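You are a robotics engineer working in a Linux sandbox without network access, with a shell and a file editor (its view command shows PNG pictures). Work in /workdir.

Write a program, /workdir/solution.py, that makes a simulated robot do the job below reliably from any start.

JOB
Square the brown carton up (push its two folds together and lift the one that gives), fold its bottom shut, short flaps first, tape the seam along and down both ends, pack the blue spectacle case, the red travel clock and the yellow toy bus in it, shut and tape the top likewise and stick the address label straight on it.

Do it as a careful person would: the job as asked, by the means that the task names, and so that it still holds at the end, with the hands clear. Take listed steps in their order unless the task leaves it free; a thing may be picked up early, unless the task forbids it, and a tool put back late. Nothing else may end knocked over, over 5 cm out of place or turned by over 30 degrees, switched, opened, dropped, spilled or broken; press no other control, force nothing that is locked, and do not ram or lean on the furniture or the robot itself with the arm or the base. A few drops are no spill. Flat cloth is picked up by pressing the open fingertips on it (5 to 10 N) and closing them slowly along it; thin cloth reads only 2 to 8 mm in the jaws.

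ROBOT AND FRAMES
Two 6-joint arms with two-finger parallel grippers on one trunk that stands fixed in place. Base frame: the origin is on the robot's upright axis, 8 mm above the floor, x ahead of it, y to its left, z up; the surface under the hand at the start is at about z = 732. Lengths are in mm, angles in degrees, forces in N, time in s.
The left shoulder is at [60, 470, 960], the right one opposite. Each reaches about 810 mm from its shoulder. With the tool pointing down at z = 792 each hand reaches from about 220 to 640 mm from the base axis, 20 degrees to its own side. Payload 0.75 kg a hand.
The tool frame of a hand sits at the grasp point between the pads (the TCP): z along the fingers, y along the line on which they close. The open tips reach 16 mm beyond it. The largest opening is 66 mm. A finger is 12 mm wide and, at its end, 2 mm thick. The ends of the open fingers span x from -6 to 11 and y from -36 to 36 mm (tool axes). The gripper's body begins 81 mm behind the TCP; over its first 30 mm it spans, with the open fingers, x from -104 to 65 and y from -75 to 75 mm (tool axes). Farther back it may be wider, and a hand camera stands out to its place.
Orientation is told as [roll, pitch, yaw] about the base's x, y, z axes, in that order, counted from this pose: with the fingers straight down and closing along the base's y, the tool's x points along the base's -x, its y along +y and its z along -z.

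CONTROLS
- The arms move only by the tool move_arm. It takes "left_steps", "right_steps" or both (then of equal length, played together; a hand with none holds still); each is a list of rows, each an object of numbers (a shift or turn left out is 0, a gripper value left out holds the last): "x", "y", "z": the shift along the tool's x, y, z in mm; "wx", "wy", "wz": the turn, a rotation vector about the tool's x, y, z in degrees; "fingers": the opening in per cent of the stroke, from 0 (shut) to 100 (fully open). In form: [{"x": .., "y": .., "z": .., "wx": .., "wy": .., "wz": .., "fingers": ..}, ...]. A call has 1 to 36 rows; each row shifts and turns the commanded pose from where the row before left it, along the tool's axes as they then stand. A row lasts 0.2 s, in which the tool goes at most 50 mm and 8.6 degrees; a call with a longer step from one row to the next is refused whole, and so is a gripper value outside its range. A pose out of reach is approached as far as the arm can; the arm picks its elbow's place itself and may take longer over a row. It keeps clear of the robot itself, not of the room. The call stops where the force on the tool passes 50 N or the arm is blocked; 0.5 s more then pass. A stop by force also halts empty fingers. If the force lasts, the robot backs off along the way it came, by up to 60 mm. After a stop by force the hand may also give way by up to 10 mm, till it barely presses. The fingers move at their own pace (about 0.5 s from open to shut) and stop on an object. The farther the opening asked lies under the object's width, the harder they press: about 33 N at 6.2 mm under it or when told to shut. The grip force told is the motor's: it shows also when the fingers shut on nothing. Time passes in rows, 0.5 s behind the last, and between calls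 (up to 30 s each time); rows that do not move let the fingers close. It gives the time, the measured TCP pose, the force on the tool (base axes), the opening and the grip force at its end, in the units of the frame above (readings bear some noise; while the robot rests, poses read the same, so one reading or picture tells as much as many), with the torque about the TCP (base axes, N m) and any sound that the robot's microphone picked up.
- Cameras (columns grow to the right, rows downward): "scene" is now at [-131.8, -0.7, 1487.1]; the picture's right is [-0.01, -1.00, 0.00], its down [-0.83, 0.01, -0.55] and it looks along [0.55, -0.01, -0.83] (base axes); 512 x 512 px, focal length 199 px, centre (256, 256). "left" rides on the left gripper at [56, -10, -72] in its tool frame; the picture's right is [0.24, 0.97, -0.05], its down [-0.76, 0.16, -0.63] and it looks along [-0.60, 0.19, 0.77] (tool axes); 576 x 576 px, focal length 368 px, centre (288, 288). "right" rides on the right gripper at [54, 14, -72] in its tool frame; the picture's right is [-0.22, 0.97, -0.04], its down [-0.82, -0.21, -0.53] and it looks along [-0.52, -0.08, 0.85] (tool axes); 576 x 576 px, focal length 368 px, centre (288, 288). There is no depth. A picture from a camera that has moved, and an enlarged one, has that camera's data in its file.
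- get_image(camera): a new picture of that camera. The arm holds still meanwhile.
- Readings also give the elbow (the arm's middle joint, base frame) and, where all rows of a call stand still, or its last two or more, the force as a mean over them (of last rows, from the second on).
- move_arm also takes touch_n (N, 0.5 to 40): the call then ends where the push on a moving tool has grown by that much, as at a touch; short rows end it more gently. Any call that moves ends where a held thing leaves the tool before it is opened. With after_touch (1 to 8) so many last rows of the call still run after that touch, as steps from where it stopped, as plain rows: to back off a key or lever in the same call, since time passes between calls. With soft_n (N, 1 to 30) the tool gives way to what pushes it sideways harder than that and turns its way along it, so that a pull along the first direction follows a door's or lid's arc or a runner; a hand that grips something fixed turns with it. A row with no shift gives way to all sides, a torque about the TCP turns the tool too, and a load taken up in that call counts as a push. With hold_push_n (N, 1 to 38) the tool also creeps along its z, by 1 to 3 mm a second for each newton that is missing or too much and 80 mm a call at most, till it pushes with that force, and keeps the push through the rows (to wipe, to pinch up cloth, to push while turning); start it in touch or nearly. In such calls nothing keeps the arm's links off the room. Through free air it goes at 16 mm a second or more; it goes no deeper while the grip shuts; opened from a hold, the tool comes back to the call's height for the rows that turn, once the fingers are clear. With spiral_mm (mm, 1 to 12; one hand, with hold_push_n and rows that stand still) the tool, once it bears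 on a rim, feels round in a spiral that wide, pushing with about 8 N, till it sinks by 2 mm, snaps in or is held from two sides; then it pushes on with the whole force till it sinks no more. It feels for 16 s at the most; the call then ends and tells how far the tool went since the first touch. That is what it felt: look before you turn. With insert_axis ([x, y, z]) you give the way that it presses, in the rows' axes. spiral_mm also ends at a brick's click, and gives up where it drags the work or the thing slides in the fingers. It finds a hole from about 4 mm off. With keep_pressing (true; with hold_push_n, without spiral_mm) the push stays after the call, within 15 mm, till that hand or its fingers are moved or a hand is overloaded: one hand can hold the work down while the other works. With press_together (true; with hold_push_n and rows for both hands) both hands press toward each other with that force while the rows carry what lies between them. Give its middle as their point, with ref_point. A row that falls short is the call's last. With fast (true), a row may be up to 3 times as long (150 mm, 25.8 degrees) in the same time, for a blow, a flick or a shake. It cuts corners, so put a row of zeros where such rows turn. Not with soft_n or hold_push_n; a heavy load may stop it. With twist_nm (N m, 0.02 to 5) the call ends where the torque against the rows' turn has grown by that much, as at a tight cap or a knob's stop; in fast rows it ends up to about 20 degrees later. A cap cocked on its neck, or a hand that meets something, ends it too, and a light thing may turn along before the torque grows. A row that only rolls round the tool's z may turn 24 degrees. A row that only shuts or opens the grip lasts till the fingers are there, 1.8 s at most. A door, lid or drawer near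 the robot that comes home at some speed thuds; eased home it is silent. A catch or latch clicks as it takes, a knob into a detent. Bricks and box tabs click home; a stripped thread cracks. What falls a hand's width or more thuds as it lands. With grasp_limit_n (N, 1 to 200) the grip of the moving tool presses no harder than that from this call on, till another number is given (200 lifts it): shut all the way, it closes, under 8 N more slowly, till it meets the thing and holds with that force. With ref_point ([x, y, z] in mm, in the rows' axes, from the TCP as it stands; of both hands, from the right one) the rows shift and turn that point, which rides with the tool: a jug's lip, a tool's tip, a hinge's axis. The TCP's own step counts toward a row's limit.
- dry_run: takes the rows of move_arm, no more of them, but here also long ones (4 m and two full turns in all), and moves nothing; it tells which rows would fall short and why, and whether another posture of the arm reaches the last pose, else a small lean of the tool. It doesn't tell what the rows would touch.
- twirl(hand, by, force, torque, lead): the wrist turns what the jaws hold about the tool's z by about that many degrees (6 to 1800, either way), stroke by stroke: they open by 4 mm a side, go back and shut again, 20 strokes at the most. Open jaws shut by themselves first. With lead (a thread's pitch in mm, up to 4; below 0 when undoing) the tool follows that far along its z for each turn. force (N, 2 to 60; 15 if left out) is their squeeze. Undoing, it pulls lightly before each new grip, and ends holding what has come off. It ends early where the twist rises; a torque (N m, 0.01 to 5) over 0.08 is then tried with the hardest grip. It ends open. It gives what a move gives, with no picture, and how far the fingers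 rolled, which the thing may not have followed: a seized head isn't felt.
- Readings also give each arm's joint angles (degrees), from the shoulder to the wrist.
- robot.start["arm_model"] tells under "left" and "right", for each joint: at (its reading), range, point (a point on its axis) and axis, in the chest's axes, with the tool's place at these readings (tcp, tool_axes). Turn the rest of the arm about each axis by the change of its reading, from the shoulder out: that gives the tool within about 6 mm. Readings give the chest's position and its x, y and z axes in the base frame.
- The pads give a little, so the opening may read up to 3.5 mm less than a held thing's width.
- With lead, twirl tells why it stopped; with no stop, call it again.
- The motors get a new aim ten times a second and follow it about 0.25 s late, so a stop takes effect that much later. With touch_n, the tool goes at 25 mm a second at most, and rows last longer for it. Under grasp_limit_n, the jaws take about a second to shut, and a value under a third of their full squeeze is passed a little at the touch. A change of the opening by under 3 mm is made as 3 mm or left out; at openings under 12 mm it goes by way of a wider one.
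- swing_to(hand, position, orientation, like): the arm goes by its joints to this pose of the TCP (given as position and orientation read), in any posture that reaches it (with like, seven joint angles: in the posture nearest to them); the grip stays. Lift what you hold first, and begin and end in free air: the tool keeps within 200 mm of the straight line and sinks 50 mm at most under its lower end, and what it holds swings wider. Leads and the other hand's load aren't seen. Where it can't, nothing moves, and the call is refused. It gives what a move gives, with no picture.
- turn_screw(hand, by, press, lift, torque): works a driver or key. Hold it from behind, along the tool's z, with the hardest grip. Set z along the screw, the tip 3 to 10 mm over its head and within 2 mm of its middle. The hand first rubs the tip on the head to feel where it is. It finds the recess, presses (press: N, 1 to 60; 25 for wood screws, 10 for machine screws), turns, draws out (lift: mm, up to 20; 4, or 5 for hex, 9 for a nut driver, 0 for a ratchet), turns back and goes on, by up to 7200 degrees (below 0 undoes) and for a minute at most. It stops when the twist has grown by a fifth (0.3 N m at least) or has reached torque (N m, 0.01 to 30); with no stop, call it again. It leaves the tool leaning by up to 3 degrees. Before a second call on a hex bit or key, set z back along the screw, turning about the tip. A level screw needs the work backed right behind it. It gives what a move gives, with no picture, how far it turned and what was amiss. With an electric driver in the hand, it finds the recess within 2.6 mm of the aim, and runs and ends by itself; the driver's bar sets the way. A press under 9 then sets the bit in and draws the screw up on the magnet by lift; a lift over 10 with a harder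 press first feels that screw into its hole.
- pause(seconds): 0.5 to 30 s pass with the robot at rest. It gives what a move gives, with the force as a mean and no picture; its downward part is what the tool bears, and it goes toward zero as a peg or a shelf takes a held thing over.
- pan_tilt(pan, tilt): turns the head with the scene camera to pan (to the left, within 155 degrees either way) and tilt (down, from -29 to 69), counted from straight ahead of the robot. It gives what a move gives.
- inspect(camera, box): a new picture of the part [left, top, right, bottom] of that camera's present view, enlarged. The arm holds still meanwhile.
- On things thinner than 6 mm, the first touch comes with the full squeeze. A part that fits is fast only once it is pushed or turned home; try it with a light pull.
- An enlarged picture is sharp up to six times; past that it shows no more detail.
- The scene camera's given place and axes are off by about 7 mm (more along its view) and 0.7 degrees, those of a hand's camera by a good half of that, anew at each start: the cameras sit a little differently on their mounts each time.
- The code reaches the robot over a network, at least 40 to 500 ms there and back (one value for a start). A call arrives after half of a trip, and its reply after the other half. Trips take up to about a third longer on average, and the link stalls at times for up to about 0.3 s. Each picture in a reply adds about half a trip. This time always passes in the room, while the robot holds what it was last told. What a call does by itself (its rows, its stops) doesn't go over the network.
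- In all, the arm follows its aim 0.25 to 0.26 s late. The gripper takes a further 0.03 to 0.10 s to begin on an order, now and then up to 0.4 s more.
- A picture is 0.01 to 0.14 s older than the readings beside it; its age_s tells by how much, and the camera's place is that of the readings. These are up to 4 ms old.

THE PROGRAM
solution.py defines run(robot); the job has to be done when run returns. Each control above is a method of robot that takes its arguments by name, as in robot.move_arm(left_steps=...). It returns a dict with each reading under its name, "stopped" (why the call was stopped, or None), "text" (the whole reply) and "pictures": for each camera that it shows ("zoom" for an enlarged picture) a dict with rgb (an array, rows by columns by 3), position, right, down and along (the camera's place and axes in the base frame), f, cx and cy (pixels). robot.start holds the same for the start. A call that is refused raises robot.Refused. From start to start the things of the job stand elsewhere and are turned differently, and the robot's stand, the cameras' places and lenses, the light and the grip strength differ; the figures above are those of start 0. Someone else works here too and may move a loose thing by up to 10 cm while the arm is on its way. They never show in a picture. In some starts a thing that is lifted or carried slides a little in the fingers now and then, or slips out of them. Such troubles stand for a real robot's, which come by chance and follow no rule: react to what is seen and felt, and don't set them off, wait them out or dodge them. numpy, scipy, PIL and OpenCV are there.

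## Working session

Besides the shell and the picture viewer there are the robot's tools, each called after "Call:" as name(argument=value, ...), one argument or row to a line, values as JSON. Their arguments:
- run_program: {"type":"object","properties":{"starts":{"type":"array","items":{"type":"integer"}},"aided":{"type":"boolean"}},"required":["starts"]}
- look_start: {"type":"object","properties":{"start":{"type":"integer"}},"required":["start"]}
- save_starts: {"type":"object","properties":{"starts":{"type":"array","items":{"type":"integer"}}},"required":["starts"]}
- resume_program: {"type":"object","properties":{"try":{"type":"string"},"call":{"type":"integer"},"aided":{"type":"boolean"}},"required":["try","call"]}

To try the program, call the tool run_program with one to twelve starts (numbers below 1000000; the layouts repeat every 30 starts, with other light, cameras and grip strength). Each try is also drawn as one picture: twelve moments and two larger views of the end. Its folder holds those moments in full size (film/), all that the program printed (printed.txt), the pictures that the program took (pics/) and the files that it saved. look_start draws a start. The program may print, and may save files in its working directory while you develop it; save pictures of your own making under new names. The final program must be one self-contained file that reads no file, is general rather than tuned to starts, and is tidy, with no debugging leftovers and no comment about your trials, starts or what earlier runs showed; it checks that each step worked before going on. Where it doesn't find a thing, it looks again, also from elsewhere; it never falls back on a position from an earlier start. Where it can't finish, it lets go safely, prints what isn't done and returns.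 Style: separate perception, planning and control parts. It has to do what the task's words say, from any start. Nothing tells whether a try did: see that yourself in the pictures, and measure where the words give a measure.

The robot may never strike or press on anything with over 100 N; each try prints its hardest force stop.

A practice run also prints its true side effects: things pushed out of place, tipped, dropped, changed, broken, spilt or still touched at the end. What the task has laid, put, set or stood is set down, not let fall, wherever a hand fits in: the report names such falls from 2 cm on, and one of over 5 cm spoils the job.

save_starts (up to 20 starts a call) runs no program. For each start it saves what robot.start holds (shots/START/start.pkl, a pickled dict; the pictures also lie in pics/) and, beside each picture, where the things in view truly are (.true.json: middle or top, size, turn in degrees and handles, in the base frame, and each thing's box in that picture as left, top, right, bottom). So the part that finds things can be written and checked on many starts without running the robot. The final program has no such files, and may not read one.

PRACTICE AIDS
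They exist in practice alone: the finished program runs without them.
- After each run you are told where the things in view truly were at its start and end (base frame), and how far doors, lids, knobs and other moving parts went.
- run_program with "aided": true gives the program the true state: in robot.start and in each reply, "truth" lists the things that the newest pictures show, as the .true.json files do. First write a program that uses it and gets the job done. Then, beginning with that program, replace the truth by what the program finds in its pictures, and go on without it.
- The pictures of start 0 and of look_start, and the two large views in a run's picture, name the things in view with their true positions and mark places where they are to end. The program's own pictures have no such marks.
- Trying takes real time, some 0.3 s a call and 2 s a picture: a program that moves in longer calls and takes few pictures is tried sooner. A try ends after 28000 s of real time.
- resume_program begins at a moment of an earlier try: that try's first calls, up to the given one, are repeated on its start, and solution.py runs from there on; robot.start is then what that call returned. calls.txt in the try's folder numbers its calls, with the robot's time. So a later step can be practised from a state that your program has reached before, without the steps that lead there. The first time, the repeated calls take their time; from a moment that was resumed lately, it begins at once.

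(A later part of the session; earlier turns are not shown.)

```bash
cd /workdir && sed -n 90,200p src/r_job.py; grep -n "class Trouble" -A8 src/a_geom.py; cat dev/stubs.py; cd dev; cat > t.py <<'E'
from cp import *
j=load_job('078_start9','stand_up'); s=j.scene; c=s.carton; print(f0(c.base.p),c.base.yaw,c.flaps)
for c in (c,Carton.standing(upright(350,-110,s.table,-44),0.),Carton.standing(upright(365,-130,s.table,-49),0.)): print([round(float(x),2) for x in closing_slacks(s,c,s.boxes())])
E
OMP_NUM_THREADS=1 python3 t.py; tail -6 ../tmp/simall.txt
```

```text
    """Putting the items in."""

    @persistent
    def pack_item(self, kind):
        scene = self.scene
        if self.scene.is_packed(kind):
            scene.taken.add(kind)
            return
        self.settle(filling_slacks)
        plan = plan_packing(scene, self.find(kind))
        if not plan:
            self.put_aside(kind)
            raise Mishap(f'the {kind.name} had to be laid ready')
        thing, lean = plan.option
        grasp = item_grasp(thing, lean)
        self.pick_up(thing, grasp)
        for _ in range(3):
            planned = scene.carton
            if packing_slack(planned, scene.fixtures(), thing, lean) <= 0:
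                self.put_down(thing, thing.pose, grasp)
                raise Mishap('the carton has been moved out of reach')
            high, entering, low, tool = packing_way(planned, thing, lean)
            self.travel('left', high)
            if self.find_carton(planned, shear=0).base.gap(planned.base)[0] < 10 and not self.stood_back:
                break
        self.rig.move(step=12, left=[entering, low])
        self.check_hold('left')
        self.set_down('left', tool, 16)
        self.release('left', min(self.arms['left'].width + 11, WIDEST))
        self.rig.move(step=10, left=[tool.shifted(35 * packed_pose(planned, thing, lean).R[:, 2]), entering, high])
        self.look_over(planned)
        if not scene.is_packed(kind):
            raise Mishap(f'the {kind.name} is not in the carton')
        scene.taken.add(kind)

    def pack(self):
        for kind in ITEMS:
            self.pack_item(kind)


class Labelling(Packing):
    """Sticking the label on: the left hand lays it down, the right one presses it."""

    @persistent
    def take_label(self):
        self.look_over(self.scene.carton)
        self.find(LABEL)
        grip = plan_label(self.scene, self.settle(labelling_slacks), self.scene.boxes()).needed
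        near, before, *onto, peeled, lifted = grip.taking(self.scene)
        self.travel('left', near, 30)
        if self.scene.is_gone(LABEL):
            raise Mishap('the label is not where it was')
        self.rig.move(step=6, left=[before, *onto])
        self.rig.grip(left=0)
        self.rig.move(step=6, left=[peeled, lifted])
        return grip

    def bring_label(self, grip):
        """Carry the label to above its place on the carton; gives that place."""
        for _ in range(3):
            carton, boxes = self.scene.carton, self.scene.boxes()
            if min(laying_slack(carton, boxes, grip), plan_smoothing(carton, boxes).slack) <= 0:
                raise Trouble('the carton has been moved out of reach')
            self.arms['left'].load = HELD_LABEL
            self.travel('left', grip.laying(carton.rim @ LABEL_PLACE)[0])
            self.arms['left'].load = NO_LOAD
            if self.find_carton(carton, ['right'], shear=0).base.gap(carton.base)[0] < 10:
                break
        return self.scene.carton.rim @ LABEL_PLACE

    @persistent
    def lay_label(self):
        """Lay the label on the carton, anew if it lies askew; gives the poses by which the hand lets go of it."""
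        grip = self.take_label()
        aim = place = self.bring_label(grip)
        for tries_left in (2, 1, 0):
            self.rig.move(step=5, left=grip.laying(aim))
            seen = self.from_elsewhere(lambda: self.scene.look_at_label(place))
            if seen and (abs(seen.yaw - place.yaw) < 3 or not tries_left):
                return grip.leaving(aim)
            self.rig.move(step=5, left=grip.laying(aim)[::-1])
            if not seen:
                raise Mishap('the label has not come along')
            aim = place @ seen.inverse() @ aim

    def dab(self, spots, width, stay=False):
        """Press both right fingertips on the label at some spots along it."""
        carton = self.scene.carton
        axes = plan_smoothing(carton, self.scene.boxes()).needed
        goals = [Goal(tip_pose((carton.rim @ LABEL_PLACE).at((x, 0, height)), axes), width, -force * UP)
                 for x in spots for height, force in ((9, 0), (0, 0), (0, 10), (0, 10), (0, 10), (0, 0), (9, 0))]
        if norm(self.arms['right'].tip - goals[0].pose.p) > 60:
            self.travel('right', goals[0].pose.shifted(40 * UP), width)
        self.rig.move(step=8, right=goals[:-2] if stay else goals)

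    def stick_label(self):
        leaving = self.lay_label()
        self.dab((40, 14, -8), 44, stay=True)
        self.rig.grip(left=9)
        self.rig.move(step=4, left=leaving)
        self.shift({'right': 9 * UP}, step=8)
        self.dab(steps(48, 16), 54)
        self.dab(-steps(48, 16), 18)
        self.withdraw('right', 60)
        place = self.look_over(self.scene.carton).rim @ LABEL_PLACE
        seen = self.from_elsewhere(lambda: self.scene.look_at_label(place))
        if not seen or abs(seen.yaw - place.yaw) > 5:
            raise Trouble('the label does not lie straight on the carton')


153:class Trouble(Exception):
154-    """A step of the job cannot be carried on."""
155-
156-
157-class Mishap(Trouble):
158-    """Something has been moved, missed or lost from the fingers, and the step can begin anew."""
159-
160-
job.check_hold=lambda *a:True
sc.look_at_gun=lambda g:g
sc.seam_is_taped=lambda:True
sc.look_at_label=lambda g:Thing(LABEL,g,np.ones(3),1)
def _mk():
    done=set(); rel=job.release
    def release(side,w):
        if side=='left' and sc.carton.box.distance(job.arms['left'].tip)<0: done.add(job.held[side][0])
        rel(side,w)
    job.release=release; sc.is_packed=lambda k:k in done
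_mk()
sc.is_gone=lambda k:False
lib.shows_tape=lambda *a:True
job.rig.hand_view=lambda s:None
sc.look_at_label=lambda g:g
Track.GIVE=0
[355, -99, 748] -43.5 [ 0.2 -0.4 -5.6 -3. ]
[0.59, -0.06, 1.99, 2.97, 3.51, 1.0, 1.0]
[0.54, 0.46, 2.01, 3.07, 3.31, 1.0, 1.0]
[0.92, 0.32, 1.88, 2.55, 1.58, 1.0, 1.0]
24 32s sim894 [425, -90, -44]   
25 7s sim854 [395, -90, -44]   
26 21s sim902 [365, -110, -44]   
27 7s sim867 [395, -90, -44]   
28 7s sim871 [395, -90, -44]   
29 8s sim897 [395, -90, -44]   
```

```bash
cd /workdir && wc -l src/*.py && cat src/l_plan_gun.py
```

```text
   160 src/a_geom.py
   177 src/b_robot.py
   178 src/c_picture.py
   176 src/d_match.py
   181 src/e_things.py
   137 src/f_carton.py
   213 src/g_scene.py
   139 src/h_plan.py
   235 src/i_plan_steps.py
   299 src/j_plan_flaps.py
   112 src/k_plan_pack.py
    79 src/l_plan_gun.py
   173 src/m_control.py
   273 src/n_hands.py
   123 src/o_gun.py
   130 src/p_job.py
   177 src/q_job.py
   199 src/r_job.py
    44 src/y_main.py
    90 src/z_dev.py
  3295 total
# ======================================================================================
# Planning: picking the tape gun up and laying it down
# ======================================================================================

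def gun_way(gun, grasp):
    """The right hand's poses at a resting gun: on the handle, off it, and above it."""
    tool = gun.pose @ gun.kind.rest @ grasp
    off = tool @ upright(0, 0, -55 * (gun.kind is GUN_TIPPED), 0)
    return [tool, off, off.shifted(70 * UP)]


def gun_slack(scene, gun, grasp):
    """How well the right hand can pick the gun up where it rests, or lay it down there."""
    room = Room('right', scene.boxes(but=[GUN]) + [scene.carton.box, scene.top()], 54)
    return 1.5 * room.slack(gun_way(gun, grasp)[::2])


def plan_gun_grasp(scene, gun):
    """A grasp with which the gun can be picked up and led along the seam; a little askew where the wrist needs it."""
    def slacks(grasp):
        yield gun_slack(scene, gun, grasp)
        yield 2 * taping_slack(scene.carton, scene.boxes(but=[GUN]), grasp)

    return best_of((Pose(GUN_GRIP, rot_z(turn) @ rot_x(cant) @ gun_grasp(lean).R)
                    for lean, turn, cant in around(GUN_LEANS, either_way(12, 4), either_way(8, 8))), least(slacks))


def carrying_grasps(scene, gun):
    """All grasps with which the gun can be picked up where it rests, the best first."""
    grasps, roll = [], Blocks(gun.boxes()[:2])
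    for lean, back, spin, turn in around((20, 10, 30, 0, -20, 45, -40), (0, 30), (180, 0), either_way(8, 8)):
        rest = gun.kind.rest
        grasp = rest.inverse() @ Pose(rest.at(GUN_GRIP - back * EX), rot_z(turn) @ tool_axes(0, lean, spin))
        if roll.gaps(gun_way(gun, grasp)[0].at(hand_points(54))).min() > 2 and gun_slack(scene, gun, grasp) > 0:
            grasps.append(grasp)
    return sorted(grasps, key=lambda grasp: gun_slack(scene, gun, grasp) < 0.5)


def plan_gun_move(scene, grasps, goal):
    """The one of some grasps with which the gun can be laid down as a goal has it, and that goal."""
    return best_of(((grasp, goal) for grasp in grasps), lambda move: gun_slack(scene, goal, move[0]))


def plan_gun_rest(scene, grasps, kind=GUN, further=lambda gun: 1.0):
    """The same for a free place in the open, where the gun rests on some side and has slack for what is to follow."""
    blocks = Blocks(scene.boxes(but=[GUN]) + [scene.carton.box])
    points = Thing(kind, upright(0, 0, 0, 0), np.ones(3), 0).outline()

    def slacks(gun):
        yield scene.edge_distance(gun.pose.at(points)).min() / 30
        yield blocks.gaps(gun.pose.at(points)).min() / 25 - 0.6
        yield plan_gun_move(scene, grasps, gun).slack
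        yield further(gun)

    places = (upright(400 + x, y - 560, scene.table, 40 + yaw) @ upright(-GUN_GRIP[0], 0, 0, 0)
              for x, y, yaw in around(either_way(120, 40), either_way(150, 50), either_way(180, 20)))
    rest = best_of((Thing(kind, place, np.ones(3), 0) for place in places), least(slacks))
    return rest and plan_gun_move(scene, grasps, rest.option)


def toppled(gun):
    """Where a gun that stands on edge comes to lie when it is pushed over onto its plate."""
    rest, half_width = gun.kind.rest, 42 if gun.kind is GUN_ON_ROLLER else 82
    return Thing(GUN, gun.pose @ upright(0, -half_width * np.sign(rest.R[1, 2]), 0, 0), np.ones(3), 0)


def plan_toppling(scene, gun):
    """The right hand's poses for that push, high on the roll."""
    if gun.kind is GUN_ON_FACE or least(functools.partial(resting_slacks, scene, gap=10))(toppled(gun)) <= 0:
        return Choice(None, 0.0)
    hub, push = (gun.pose @ gun.kind.rest @ upright(*HUB, 0)).shifted(30 * UP), unit(toppled(gun).pose.p - gun.pose.p)
    return plan_drag('right', hub.shifted(-28 * push), hub.shifted(65 * push), scene.boxes(but=[GUN]) + [scene.carton.box])


def plan_gun_pull(scene, gun):
    """Where the gun, lying flat beyond the right hand's grasp, is to be slid by its roll."""
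    return plan_pull(scene, gun, 'right', lambda moved: len(carrying_grasps(scene, moved)) / 6)
```

```bash
cd /workdir && cat src/g_scene.py
```

```text
# ======================================================================================
# Perception: the whole scene
# ======================================================================================

ITEMS = (CASE, BUS, CLOCK)
# The parts of the tape's way: their x and their z in the carton's rim frame.
SEAM, LEFT_END, RIGHT_END = (steps(96, 6), [BOARD]), ([-END], range(-50, -3)), ([END], range(-46, -3))


def tape_contrast(picture, carton, xs, zs):
    """How far the tape's yellow stands out from the board at each point of a part of its way."""
    pixels = picture.project(carton.rim.at(grid(xs, zs, (-46, -10, 10, 46))[:, (0, 2, 1)]))
    across = sample(Colours(picture, carton.middle).yellowness, pixels).reshape(-1, 4)
    return across[:, 1:3].max(1) - across[:, ::3].min(1)


def shows_tape(picture, carton, part):
    contrast = tape_contrast(picture, carton, *part)
    log('tape', f0(100 * np.percentile(contrast, (0, 50, 100))))
    return contrast.min() > max(0.15, 0.45 * np.median(contrast))


class Scene:
    """Where everything was last seen. `view(point, reach)` takes a picture."""

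    def __init__(self, calibration, view):
        self.calibration, self.view = calibration, view
        self.things, self.carton = {}, None
        self.taken = set()

    @property
    def table(self):
        return self.calibration.table

    @property
    def feeder(self):
        return Box(self.things[LABEL].pose, vec(-36, -60, 0), vec(86, 60, FEEDER_HEIGHT))

    @property
    def overhang(self):
        """The label's free end, and the room that it may droop into."""
        return Box(self.things[LABEL].pose, vec(-58, -38, 48), vec(0, 38, FEEDER_HEIGHT))

    def solids(self, kind):
        return self.things[kind].solids() + ([self.feeder.corners()] if kind is LABEL else [])

    def edge_distance(self, points):
        """How far inside the table's edges each point lies."""
        return (TABLE.high - np.abs(self.things[TABLE].pose.local(points)))[..., :2].min(-1)

    def places(self, middle, reach, step):
        places = area(vec(*middle[:2], self.table), reach, reach, step)
        return places[self.edge_distance(places) > 10]

    def fixtures(self):
        """Boxes round all that has to stay where it is, but for the gun."""
        leaflet = self.things[LEAFLET].pose
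        board = Box(leaflet @ Pose(np.zeros(3), rot_y(30)), vec(-3, -213, -80), vec(150, 213, 304))
        return [board, self.feeder, self.overhang, ROBOT_PLATE, *ARM_BASES]

    def boxes(self, but=()):
        loose = self.lying(kind for kind in (GUN, *ITEMS) if kind not in but)
        return self.fixtures() + [box for thing in loose for box in thing.boxes()]

    def imagined(self, carton=None, without=None):
        """The scene with the carton elsewhere, or without an item."""
        scene = copy.copy(self)
        scene.carton, scene.taken = carton or self.carton, self.taken | {without}
        return scene

    def lying(self, kinds):
        """Those of some things that are known to lie on the table."""
        return [self.things[kind] for kind in kinds if kind in self.things and kind not in self.taken]

    def top(self, lowered=0.0):
        return Box(upright(0, 0, self.table - lowered, 0), vec(-2e3, -2e3, -500), vec(2e3, 2e3, 0))

    def survey(self):
        """Find what is on the table; gives the name of the first thing that is missing, but for the items."""
        def find(finder, kind, places):
            thing = self._masked(finder, kind).find(kind, places)
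            self.things.update({kind: thing} if thing else {})
            return thing

        self.things, self.carton, ahead = {}, None, vec(480, -170, self.table)
        whole = Finder(self.view(ahead, 860), ahead)
        whole.edges.ignore(grown(whole.picture.hidden, 8))
        for kind, offset, reach in ((LEAFLET, (160, -130, 0), (200, 380)), (TABLE, (80, -10, 0), (170, 320))):
            if not find(whole, kind, area(ahead + offset, *reach, 8)):
                return kind.name
        left, right = (Finder(self.view(point, reach), point) for point, reach in
                       zip(self.things[TABLE].pose.at([(-130, 330, 0), (-130, -200, 0)]), (400, 460)))
        for finder, kind in ((left, LABEL), (left, CASE), (left, CLOCK), (left, BUS), (right, GUN)):
            if not find(finder, kind, self.places(finder.near, 440, 6)) and kind not in ITEMS:
                return kind.name
        edges = self._masked(right, Carton).edges
        edges.ignore_grain()
        self.carton = match_carton(edges, Carton.flat(upright(*right.near + (-30, 250, 0), -90)), 280, 60, 0, 0)
        return None if edges.quality(self.carton.lines(edges.picture))[0] > 0.17 else 'carton'

    def _masked(self, finder, sought):
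        """A finder that is blind to the things other than the one sought."""
        others = set(self.things) - self.taken - {TABLE, sought}
        finder.ignore([solid for other in others for solid in self.solids(other)])
        finder.ignore(self.carton.solids() if self.carton else [])
        return finder

    def is_gone(self, kind):
        """Whether a thing's outline is missing where the hand leaves it in view."""
        thing = self.things[kind]
        finder = self._masked(Finder(self.view(thing.middle, 130 + 0.4 * thing.size[0]), thing.middle), kind)
        quality, length = finder.edges.quality(thing.lines(finder.picture))
        log('there', round(quality, 2), round(length))
        return length > 40 and quality < 0.18

    def find_in(self, picture, kind, near, reach):
        """Find a thing in a picture, within some mm of a point."""
        finder, places = self._masked(Finder(picture, near), kind), self.places(near, reach, 5)
        found = [finder.find(each, places) for each in (GUNS if kind is GUN else [kind])]
        log('fits', [each and round(each.score, 2) for each in found])
        thing = max(filter(None, found), key=lambda each: each.score, default=None)
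        if thing:
            old, alike = self.things.get(kind, thing), {CLOCK: 90, CASE: 180, BUS: 180}.get(kind, 360)
            yaw = old.pose.yaw + wrap(thing.pose.yaw - old.pose.yaw, alike)
            self.things[kind] = thing = thing._replace(pose=upright(*thing.pose.p, yaw))
        log('found', kind.name, thing and (f0(thing.middle), round(thing.pose.yaw), round(thing.score, 2)))
        return thing

    def suppose_under(self, kind, point):
        """Take a thing to have fallen from a point."""
        if kind in self.things:
            thing = self.things[kind]
            self.things[kind] = thing._replace(pose=thing.pose.shifted((point - thing.middle) * (1, 1, 0)))

    def look_for(self, kind):
        """Find a thing again: near where it was, else farther off and then in a closer picture."""
        def look(reach):
            old = self.things[kind]
            return self.find_in(self.view(old.middle, reach + 0.4 * old.size[0]), kind, old.middle, reach)

        was, found = self.things[kind], look(130)
        if found and norm(found.middle - was.middle) < 90:
            return found
        return (look(320) or found) and (look(60) or self.things[kind])

    def look_at_gun(self, guess):
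        """The pose of the gun in the hand, where it can turn about the jaws and slide between them."""
        def build(v):
            turned = guess @ Pose(GUN_GRIP + v[:3], from_rotvec(v[3:])) @ upright(*-GUN_GRIP, 0)
            return Thing(GUN.face, turned, np.ones(3), 0)

        def judge(v, level):
            return finder.score(build(v), level) - ((v / (90, 20, 60, 20, 400, 60)) ** 2).sum()

        middle = guess.at((200, 0, 30))
        finder = Finder(self.view(middle, 230), middle)
        starts = [(judge(v, 0), *v) for v in grid(steps(10, 10), [0], steps(6, 6), [0], steps(48, 3), steps(6, 6))]
        values, score = max((climb(judge, start, (4, 3, 4, 3, 3, 2)) for start in distinct(starts, 3, 8)),
                            key=lambda fit: fit[1])
        log('gun', f1(values), round(score, 2))
        return build(values).pose if score > 0.7 else None

    def _paper(self, picture, near):
        """The mask of what shows of the leaflet, whose drawings of cartons are not to be taken for the real one."""
        scale, leaflet = picture.scale(near), picture.cover(self.things[LEAFLET].solids())
        return grown(grown(leaflet & (Colours(picture, near).pale > 0.7), 40 * scale), -46 * scale)

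    def look_at_carton(self, guess, shear=10, bend=0, shapes=()):
        """Find the carton near a guess, else farther from it; of several possible shapes, the one that fits best.

        A shut carton shows few edges. They will do if it is just where it is expected, or if its tape shows."""
        for reach, turn in ((119, 32), (252, 64)):
            picture = self.view(guess.middle, 160 + reach)
            edges = Edges(picture, guess.middle)
            edges.ignore(self._paper(picture, guess.middle))
            edges.ignore_grain()
            shape = max((match_carton(edges, each, reach, turn, shear, 0) for each in shapes), default=guess,
                        key=lambda fit: edges.total(fit.lines(picture).counted_once(picture), 1))
            carton = match_carton(edges, shape, reach, turn, shear, 0 if shape.shut else bend)
            quality, length = edges.quality(carton.lines(picture))
            expected = np.all(np.less(carton.base.gap(guess.base), (12, 6)))
            possible = Blocks(self.fixtures()).gaps(carton.outline()).min() > -20
            known = carton.shut and (expected or np.median(tape_contrast(picture, carton, *SEAM)) > 0.15)
            if possible and quality > (0.05 if known else 0.17) and length > 450:
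                self.carton = carton
                return carton
        return None

    def seam_is_taped(self):
        """Whether there is tape along the seam and down the left end."""
        picture = self.view(self.carton.middle, 180)
        return all(shows_tape(picture, self.carton, part) for part in (SEAM, LEFT_END))

    def is_packed(self, kind):
        """Whether an item's colour shows inside the open carton."""
        picture = self.view(self.carton.middle, 180)
        colours = Colours(picture, self.carton.middle)
        pixels = picture.project(self.carton.base.at(grid(steps(100, 3), steps(66, 3), (50,))))
        yellowness = sample(colours.yellowness, pixels)
        shown = {CASE: sample(colours.blue, pixels) > 0.3, CLOCK: sample(colours.red, pixels) > 0.9,
                 BUS: yellowness > np.median(yellowness) + 0.45}
        log('packed', [int(v.sum()) for v in shown.values()])
        return shown[kind].sum() > 40

    def look_at_label(self, guess):
        """The label's pose on the carton's top, or None. It is told by the part that no fingers hold up."""
        flat_part = Kind(LABEL.name, [grid((-15, LABEL_LENGTH / 2), (-LABEL_WIDTH / 2, LABEL_WIDTH / 2), (0,))],
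                         {'pale': grid((-5, 20, 50), (-32, 32), (0,))}, guess.yaw + steps(40, 8), 0.7)
        label = Finder(self.view(guess.p, 180), guess.p).find(flat_part, area(guess.at((21, 0, 0)), 45, 45, 5))
        log('label', label and (f1(guess.local(label.pose.p)), round(label.pose.yaw - guess.yaw, 1), round(label.score, 2)))
        return label and label.pose
```

```bash
cd /workdir && cat src/m_control.py src/n_hands.py
```

```text
# ======================================================================================
# Control
# ======================================================================================

class Arm(Kinematics):
    """What is known of one arm: its readings, where it is meant to be, and the command that holds it there."""

    def __init__(self, side, calibration, reply):
        super().__init__(side)
        self.calibration, self.load = calibration, NO_LOAD
        self.read(reply)
        self.forget_command()
        self.opening = self.width

    def read(self, reply):
        turn = Rotation.from_euler('xyz', reply[self.side + '_orientation'], degrees=True).as_matrix()
        reading = Pose(vec(*reply[self.side + '_position']), turn @ TOOL_DOWN)
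        self.q_read = self.inverse(reading, np.delete(reply[self.side + '_joint angles'], 2))
        self.width = reply[self.side + '_gripper_width']
        self.force = vec(*reply[self.side + '_force'])

    def forget_command(self):
        """After a stop the command is only roughly known, till the next swing sets it anew."""
        self.command, self.sure = self.forward(self.q_read), False
        self.q_aim, self.moving, self.push = self.q_read, np.zeros(6), NO_PUSH

    @property
    def zeros(self):
        return self.calibration.joints(self.side)

    @property
    def q(self):
        return self.q_read + self.zeros

    @property
    def pose(self):
        return self.forward(self.q)

    @property
    def tip(self):
        return self.pose.at(TIP)

    @property
    def aim(self):
        return self.forward(self.q_aim + self.zeros)

    @property
    def shortfall(self):
        """The way from the fingertips to where they are meant to be."""
        return self.aim.at(TIP) - self.tip

    def solids(self):
        return hand_solids(self.pose, self.width) + [link.corners() for link in self.links(self.q)]

    def boxes(self):
        return hand_boxes(self.pose) + self.links(self.q) + self.load.placed(self.pose)

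    def command_for(self, pose, push, moving):
        q = self.inverse(pose, self.q_aim) - self.zeros
        return self.forward(q + self.lead(q, moving, push, self.load))

    def next_row(self, pose, width, push):
        q = self.inverse(pose, self.q_aim) - self.zeros
        self.moving = np.clip(self.moving + (q - self.q_aim) / 0.15, -1, 1)
        command = self.command_for(pose, push, self.moving)
        step = self.command.inverse() @ command
        shift, turn = step.p, to_rotvec(step.R)
        shift, turn = shift / max(1.0, norm(shift) / 49), turn / max(1.0, norm(turn) / 8.4)
        self.command, self.q_aim, self.push = self.command @ Pose(shift, from_rotvec(turn)), q, push
        row = dict(zip(('x', 'y', 'z', 'wx', 'wy', 'wz'), np.round((*shift, *turn), 4).tolist()))
        if width is not None:
            self.opening, row['fingers'] = width, float(np.clip(100 * width / WIDEST, 0, 100))
        return row


class Rig:
    """The robot's controls, with the sag and the friction of the soft joints allowed for."""

    def __init__(self, robot):
        self.robot = robot
        self.calibration = Calibration()
        self.arms = {side: Arm(side, self.calibration, robot.start) for side in SIDES}
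        self.wide_view = None
        self.heard = []

    def _take(self, reply):
        for arm in self.arms.values():
            arm.read(reply)
        self.heard += re.findall(r'\w+', ' '.join(re.findall(r'heard: (.*)', reply['text'])))
        return reply

    def _rows(self, goals, step, turn):
        """Rows that take the hands through their goals side by side."""
        rows = {side: [] for side in goals}
        for index in range(max(map(len, goals.values()))):
            legs, count = [], 1
            for side, own in goals.items():
                arm, goal = self.arms[side], own[min(index, len(own) - 1)]
                end = goal._replace(pose=goal.pose or arm.aim)
                legs.append((arm, Goal(arm.aim, arm.opening, arm.push), end))
                distance, angle = arm.command.gap(arm.command_for(end.pose, end.push, arm.moving))
                count = max(count, int(np.ceil(max(distance / step, angle / turn))))
            for share in np.arange(1, count + 1) / count:
                for arm, start, end in legs:
                    rows[arm.side].append(arm.next_row(*start.toward(end, share)))
        return rows

    def move(self, step=36.0, turn=7.0, rest=0, **orders):
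        """Lead one hand or both (left=..., right=...) through poses or goals; False if that was stopped.

        Other orders are passed on to the robot."""
        goals = {side: as_goals(orders.pop(side)) for side in SIDES if side in orders}
        rows = {side: own + [{'x': 0.0}] * rest for side, own in self._rows(goals, step, turn).items()}
        for first in range(0, len(next(iter(rows.values()))), 36):
            part = {side + '_steps': own[first:first + 36] for side, own in rows.items()}
            reply = self._take(self.robot.move_arm(**part, **orders))
            if reply['stopped']:
                for side in SIDES if 'measured one' in reply['stopped'] else goals:
                    self.arms[side].forget_command()
                return False
            for side in goals:
                self.arms[side].sure &= side + ' hand out of reach' not in reply['text'] and 'hold_push_n' not in orders
        return True

    def grip(self, **widths):
        """Set the jaws of one hand or both, with the arms at rest."""
        return self.move(rest=2, **{side: Goal(None, width, self.arms[side].push) for side, width in widths.items()})

    def swing(self, side, pose):
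        """Go to a pose in free air by the robot's own means, which also sets the command anew."""
        arm = self.arms[side]
        q = arm.inverse(pose) - arm.zeros
        moving = np.clip(q - arm.q_read, -1, 1)
        command = arm.forward(q + arm.lead(q, moving, NO_PUSH, arm.load))
        orientation = Rotation.from_matrix(command.R @ TOOL_DOWN).as_euler('xyz', degrees=True)
        try:
            reply = self._take(self.robot.swing_to(hand=side, position=command.p.tolist(),
                                                   orientation=orientation.tolist(), like=np.insert(q, 2, 0).tolist()))
        except self.robot.Refused:
            return False
        arm.forget_command()
        if not reply['stopped']:
            arm.command, arm.sure, arm.q_aim, arm.moving = command, True, q, moving
        return arm.sure

    def turn_head(self, pan, tilt):
        self._take(self.robot.pan_tilt(pan=pan, tilt=tilt))
        self._take(self.robot.pause(seconds=0.5))
        self.wide_view = Picture.from_reply(self.robot.get_image(camera='scene')['pictures']['scene'])

    def raw_view(self, point, reach):
        """An enlarged picture of what lies within some mm of a point, with the camera as it is told."""
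        size = self.wide_view.rgb.shape[0]
        half = int(np.clip(reach * self.wide_view.scale(point), 30, size / 2))
        left, top = np.clip(self.wide_view.project(point).astype(int) - half, 0, size - 2 * half).tolist()
        reply = self.robot.inspect(camera='scene', box=[left, top, left + 2 * half, top + 2 * half])
        return Picture.from_reply(reply['pictures']['zoom'])

    def view(self, point, reach):
        """The same with the calibrated camera, and the mask of what the robot itself hides."""
        picture = self.raw_view(point, reach).corrected(self.calibration.camera)
        solids = [solid for arm in self.arms.values() for solid in arm.solids()]
        picture.hidden = picture.cover(solids + TRUNK_SOLIDS, 1 + 4 * picture.scale(point))
        return picture

    def hand_view(self, side):
        """A picture from a hand's camera, likewise."""
        arm, picture = self.arms[side], Picture.from_reply(self.robot.get_image(camera=side)['pictures'][side])
        picture.camera = arm.pose @ arm.forward(arm.q_read).inverse() @ picture.camera
        picture.hidden = picture.cover(hand_solids(arm.pose, arm.width)[:2] + TRUNK_SOLIDS, 15)
        return picture


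def persistent(step):
    """Make a step begin anew after a mishap, a few times over."""
    @functools.wraps(step)
    def attempts(worker, *arguments):
        for tries_left in range(11, -1, -1):
            try:
                return step(worker, *arguments)
            except Mishap as mishap:
                if not tries_left:
                    raise Trouble(str(mishap)) from None
                print(f'Once more, since {mishap}.')
                worker.back_off()
    return attempts


class Worker:
    """The skills that the steps of the job share: going about safely, and looking again."""

    HEAD = (-15, 53)

    def __init__(self, robot):
        self.rig = Rig(robot)
        self.arms = self.rig.arms
        self.scene = Scene(self.rig.calibration, self.rig.view)
        self.held, self.stood_back = {}, False

    def gap_to_other(self, side, pose, width):
        arm = self.arms[side]
        room = Room(side, self.arms[OTHER[side]].boxes(), arm.width if width is None else width, arm.load)
        return room.gaps(arm.inverse(pose)).min()

    def travel(self, side, pose, width=None):
        """Take a hand through free air to a pose."""
        arm, scene = self.arms[side], self.scene
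        if self.gap_to_other(side, pose, width) < 5 and not self.arms[OTHER[side]].push.any():
            self.park(OTHER[side])
        for _ in range(3):
            boxes = scene.boxes() + [scene.top()] + self.arms[OTHER[side]].boxes()
            boxes += [] if Carton in scene.taken else [scene.carton.box]
            path = Room(side, boxes, max(arm.width, width or 0), arm.load).route(arm.q, pose)
            arrived = self.rig.move(**{side: [Goal(step, width) for step in path]})
            self.check_hold(side)
            if arrived and (arm.sure or self.rig.swing(side, pose)):
                return
        raise Trouble(f'the {side} hand does not get to its place')

    def travel_both(self, goals):
        for side in sorted(goals, key=lambda side: -self.gap_to_other(side, *goals[side][:2])):
            self.travel(side, *goals[side][:2])

    def shift(self, shifts, width=None, **options):
        """Move hands straight by so much from where they are meant to be."""
        return self.rig.move(**options, **{side: Goal(self.arms[side].aim.shifted(shift), width)
                                           for side, shift in shifts.items()})

    def set_down(self, side, pose, slide):
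        """Lower a load till the table takes it over; it may have slid in the jaws by up to so many mm."""
        arm = self.arms[side]
        for height in np.arange(slide, -5, -5):
            if not self.rig.move(step=6, **{side: pose.shifted(height * UP)}) or arm.shortfall[2] < -3:
                break

    def withdraw(self, side, height):
        self.rig.move(step=15, **{side: raised(side, self.arms[side].aim, height)})

    def back_off(self):
        """Raise the hands that are at the carton."""
        box = self.scene.carton.box
        for side, arm in reversed(self.arms.items()):
            lowest = arm.pose.at(arm.load.contact)
            if box.distance(lowest) < 25:
                self.rig.move(step=10, **{side: Goal()})
                self.withdraw(side, box.corners()[:, 2].max() + 40 - lowest[2])

    def park(self, *sides):
        for side in sides:
            if self.arms[side].pose.gap(PARKED[side])[0] > 20:
                self.travel(side, PARKED[side])

    def from_elsewhere(self, look, free_hands=()):
        """Repeat a look till it finds something: with the hands out of the way, then with the head turned."""
        found = look()
        self.stood_back = not found
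        if not found:
            self.park(*free_hands)
            found = look()
        if not found:
            for pan in (14, -14):
                self.rig.turn_head(self.HEAD[0] + pan, self.HEAD[1])
                found = found or look()
            self.rig.turn_head(*self.HEAD)
        return found

    def peek_for(self, side, kind):
        """Look for a thing with a hand's camera: where it was, and along the robot's own front."""
        scene = self.scene
        spots = [thing.middle for thing in scene.lying([kind])]
        for spot in spots + [vec(210, SIDES[side] * y, scene.table) for y in (350, 150, -50)]:
            plan = plan_peek(scene, side, spot)
            if plan:
                self.travel(side, plan.option[0], WIDEST)
                if scene.find_in(self.rig.hand_view(side), kind, spot, 160):
                    return scene.things[kind]
        raise Trouble(f'the {kind.name} is nowhere to be seen')

    def find(self, kind):
        side = 'right' if kind is GUN else 'left'
        self.park(side)
        thing = self.from_elsewhere(lambda: self.scene.look_for(kind), SIDES)
        return thing or self.peek_for(side, kind)

    def find_carton(self, guess, free_hands=SIDES, **latitude):
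        self.scene.carton = guess
        carton = self.from_elsewhere(lambda: self.scene.look_at_carton(guess, **latitude), free_hands)
        if not carton:
            raise Trouble('the carton is not to be seen in the shape that it should have')
        return carton

    def check_unmoved(self, seen, planned):
        """Make sure that the last look left both a thing and the hands where they were expected."""
        moved, turned = seen.gap(planned)
        if moved > 10 or turned > 8 or self.stood_back:
            raise Mishap('a thing is not where it was')

    def survey(self):
        if not self.from_elsewhere(lambda: self.scene.survey() is None):
            raise Trouble(f'the {self.scene.survey() or "table"} is nowhere to be seen')
        for kind in ITEMS:
            if kind not in self.scene.things:
                self.peek_for('left', kind)

    def drag(self, ways, force=5):
        """Slide something over the table under the shut fingers. The robot keeps the push even, or they would wedge."""
        self.travel_both({side: Goal(way[0], 0) for side, way in ways.items()})
        self.rig.move(step=8, **{side: [way[1], Goal(way[1], None, -3 * UP)] for side, way in ways.items()})
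        self.rig.move(step=6, rest=2, hold_push_n=force,
                      **{side: Goal(end, None, 0.8 * force * (end.p - start.p) / max(start.gap(end)[0], 20) - 3 * UP)
                         for side, (_, start, *_, end, _) in ways.items()})
        self.rig.move(step=10, **{side: way[-2:] for side, way in ways.items()})

    def grasp(self, side, what, load, width):
        """Shut the jaws on a thing of about some width."""
        self.rig.grip(**{side: 0})
        self.held[side] = what, width
        self.scene.taken.add(what)
        self.check_hold(side)
        self.arms[side].load = load

    def check_hold(self, side):
        if side in self.held:
            arm, (what, width) = self.arms[side], self.held[side]
            if not 0.7 * width - 1.5 < arm.width < 1.15 * width + 2:
                self.scene.suppose_under(what, arm.pose.at(arm.load.centre))
                self.release(side, WIDEST)
                raise Mishap(f'the {side} hand has missed or lost what it was to hold')

    def release(self, side, width):
        self.arms[side].load = NO_LOAD
        self.scene.taken.discard(self.held.pop(side)[0])
        self.rig.move(rest=1, **{side: Goal()})
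        self.rig.grip(**{side: width})

    def straddle(self, side, kind, pose, width):
        """Bring the open fingers down on either side of a thing."""
        self.travel(side, from_above(pose)[0], width)
        if self.scene.is_gone(kind):
            raise Mishap(f'the {kind.name} is not where it was')
        if not self.rig.move(step=8, touch_n=15, **{side: pose}) or self.arms[side].shortfall[2] < -6:
            self.withdraw(side, 80)
            raise Mishap(f'a finger came down on the {kind.name}')

    def pick_up(self, thing, grasp):
        """Take an item in the left hand."""
        self.scene.things[thing.kind] = thing
        pose = thing.pose @ grasp
        self.straddle('left', thing.kind, pose, WIDEST)
        self.grasp('left', thing.kind, Load.held_by(pose, [thing.box], ITEM_WEIGHT), thing.size[1])
        self.shift({'left': 50 * UP}, step=12)
        self.check_hold('left')

    def put_down(self, thing, place, grasp):
        self.travel('left', (place @ grasp).shifted(30 * UP))
        self.set_down('left', place @ grasp, 9)
        self.release('left', WIDEST)
        self.scene.things[thing.kind] = thing._replace(pose=place)
        self.withdraw('left', 60)
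        self.find(thing.kind)

    def pull_nearer(self, thing):
        """Slide an item to where it can be picked up, or put aside another one that hinders this."""
        scene, plan = self.scene, plan_pull(self.scene, thing)
        if plan:
            moved, way = plan.option
            self.drag({'left': way})
            scene.things[thing.kind] = moved
            return
        for other in scene.lying(ITEMS):
            if plan_pull(scene.imagined(without=other.kind), thing) and plan_aside(scene, other):
                return self.put_aside(other.kind)
        raise Trouble(f'the {thing.kind.name} is out of reach')

    @persistent
    def put_aside(self, kind):
        """Bring an item to a free place on the left, within easy reach."""
        thing = self.find(kind)
        plan = plan_aside(self.scene, thing)
        if not plan:
            self.pull_nearer(thing)
            raise Mishap(f'the {kind.name} had to be pulled nearer')
        grasp, place = plan.option
        self.pick_up(thing, grasp)
        self.put_down(thing, place, grasp)

    def clear_site(self, options, slacks):
        """Choose among some places for the carton, and put aside the items that are in the way there."""
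        for _ in range(5):
            place, in_the_way = choose_place(self.scene, options, slacks).needed
            in_the_way += hemmed_in(self.scene, place)
            log('site', f0([*place.base.p[:2], place.base.yaw]), *[k.name.split()[1] for k in in_the_way])
            if not in_the_way:
                return place
            self.put_aside(in_the_way[0])
        raise Trouble('there is no room to work on the table')

    def show_fingers(self):
        """Show the fingertips to the head's camera in several postures."""
        seen = dict.fromkeys(SIDES, 0)
        for pair in SHOWN:
            poses = {side: tip_pose(place[:3], tool_axes(*place[3:])) for side, place in zip(SIDES, pair)}
            poses = {side: pose for side, pose in poses.items()
                     if Room(side, self.scene.boxes()).gaps(self.arms[side].inverse(pose)).min() > 25}
            if len(poses) < 2 or min(seen.values()) >= 5:
                continue
            self.travel_both({side: Goal(pose, WIDEST) for side, pose in poses.items()})
            left, right = (arm.tip for arm in self.arms.values())
            picture = self.rig.raw_view((left + right) / 2, norm(left - right) / 2 + 100)
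            for side, arm in self.arms.items():
                seen[side] += self.rig.calibration.see_fingers(picture, side, arm.q_read, arm.width)
        if min(seen.values()) < 2:
            raise Trouble('the fingertips are not to be seen')
        self.rig.calibration.solve()

    def touch_table(self, side, near):
        arm, plan = self.arms[side], plan_touch(self.scene, side, near)
        if not plan:
            return
        pose, first = plan.option[0], 8 if self.rig.calibration.touches else 28
        self.travel(side, pose.shifted(75 * UP), 0)
        if self.rig.move(step=5, touch_n=15, **{side: pose.shifted(first * UP)}):
            for height in range(first - 4, -60, -4):
                before = arm.tip[2]
                self.rig.move(**{side: pose.shifted(height * UP)})
                if before - arm.tip[2] < 1.5 and arm.shortfall[2] < -3.5:
                    self.rig.calibration.touch(side, arm.q_read)
                    break
        self.rig.move(**{side: pose.shifted(75 * UP)})

    def get_ready(self):
        """Find the things, and bring camera, arms and table into one frame."""
        for side in SIDES:
            self.rig.swing(side, PARKED[side])
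        self.rig.turn_head(*self.HEAD)
        self.survey()
        self.show_fingers()
        for side, places in (('right', ((380, -40), (330, -480))), ('left', ((330, 260), (340, 0)))):
            for near in places:
                self.touch_table(side, near)
            self.park(side)
        if not self.rig.calibration.touches:
            raise Trouble('the table is not to be felt')
        self.survey()
```

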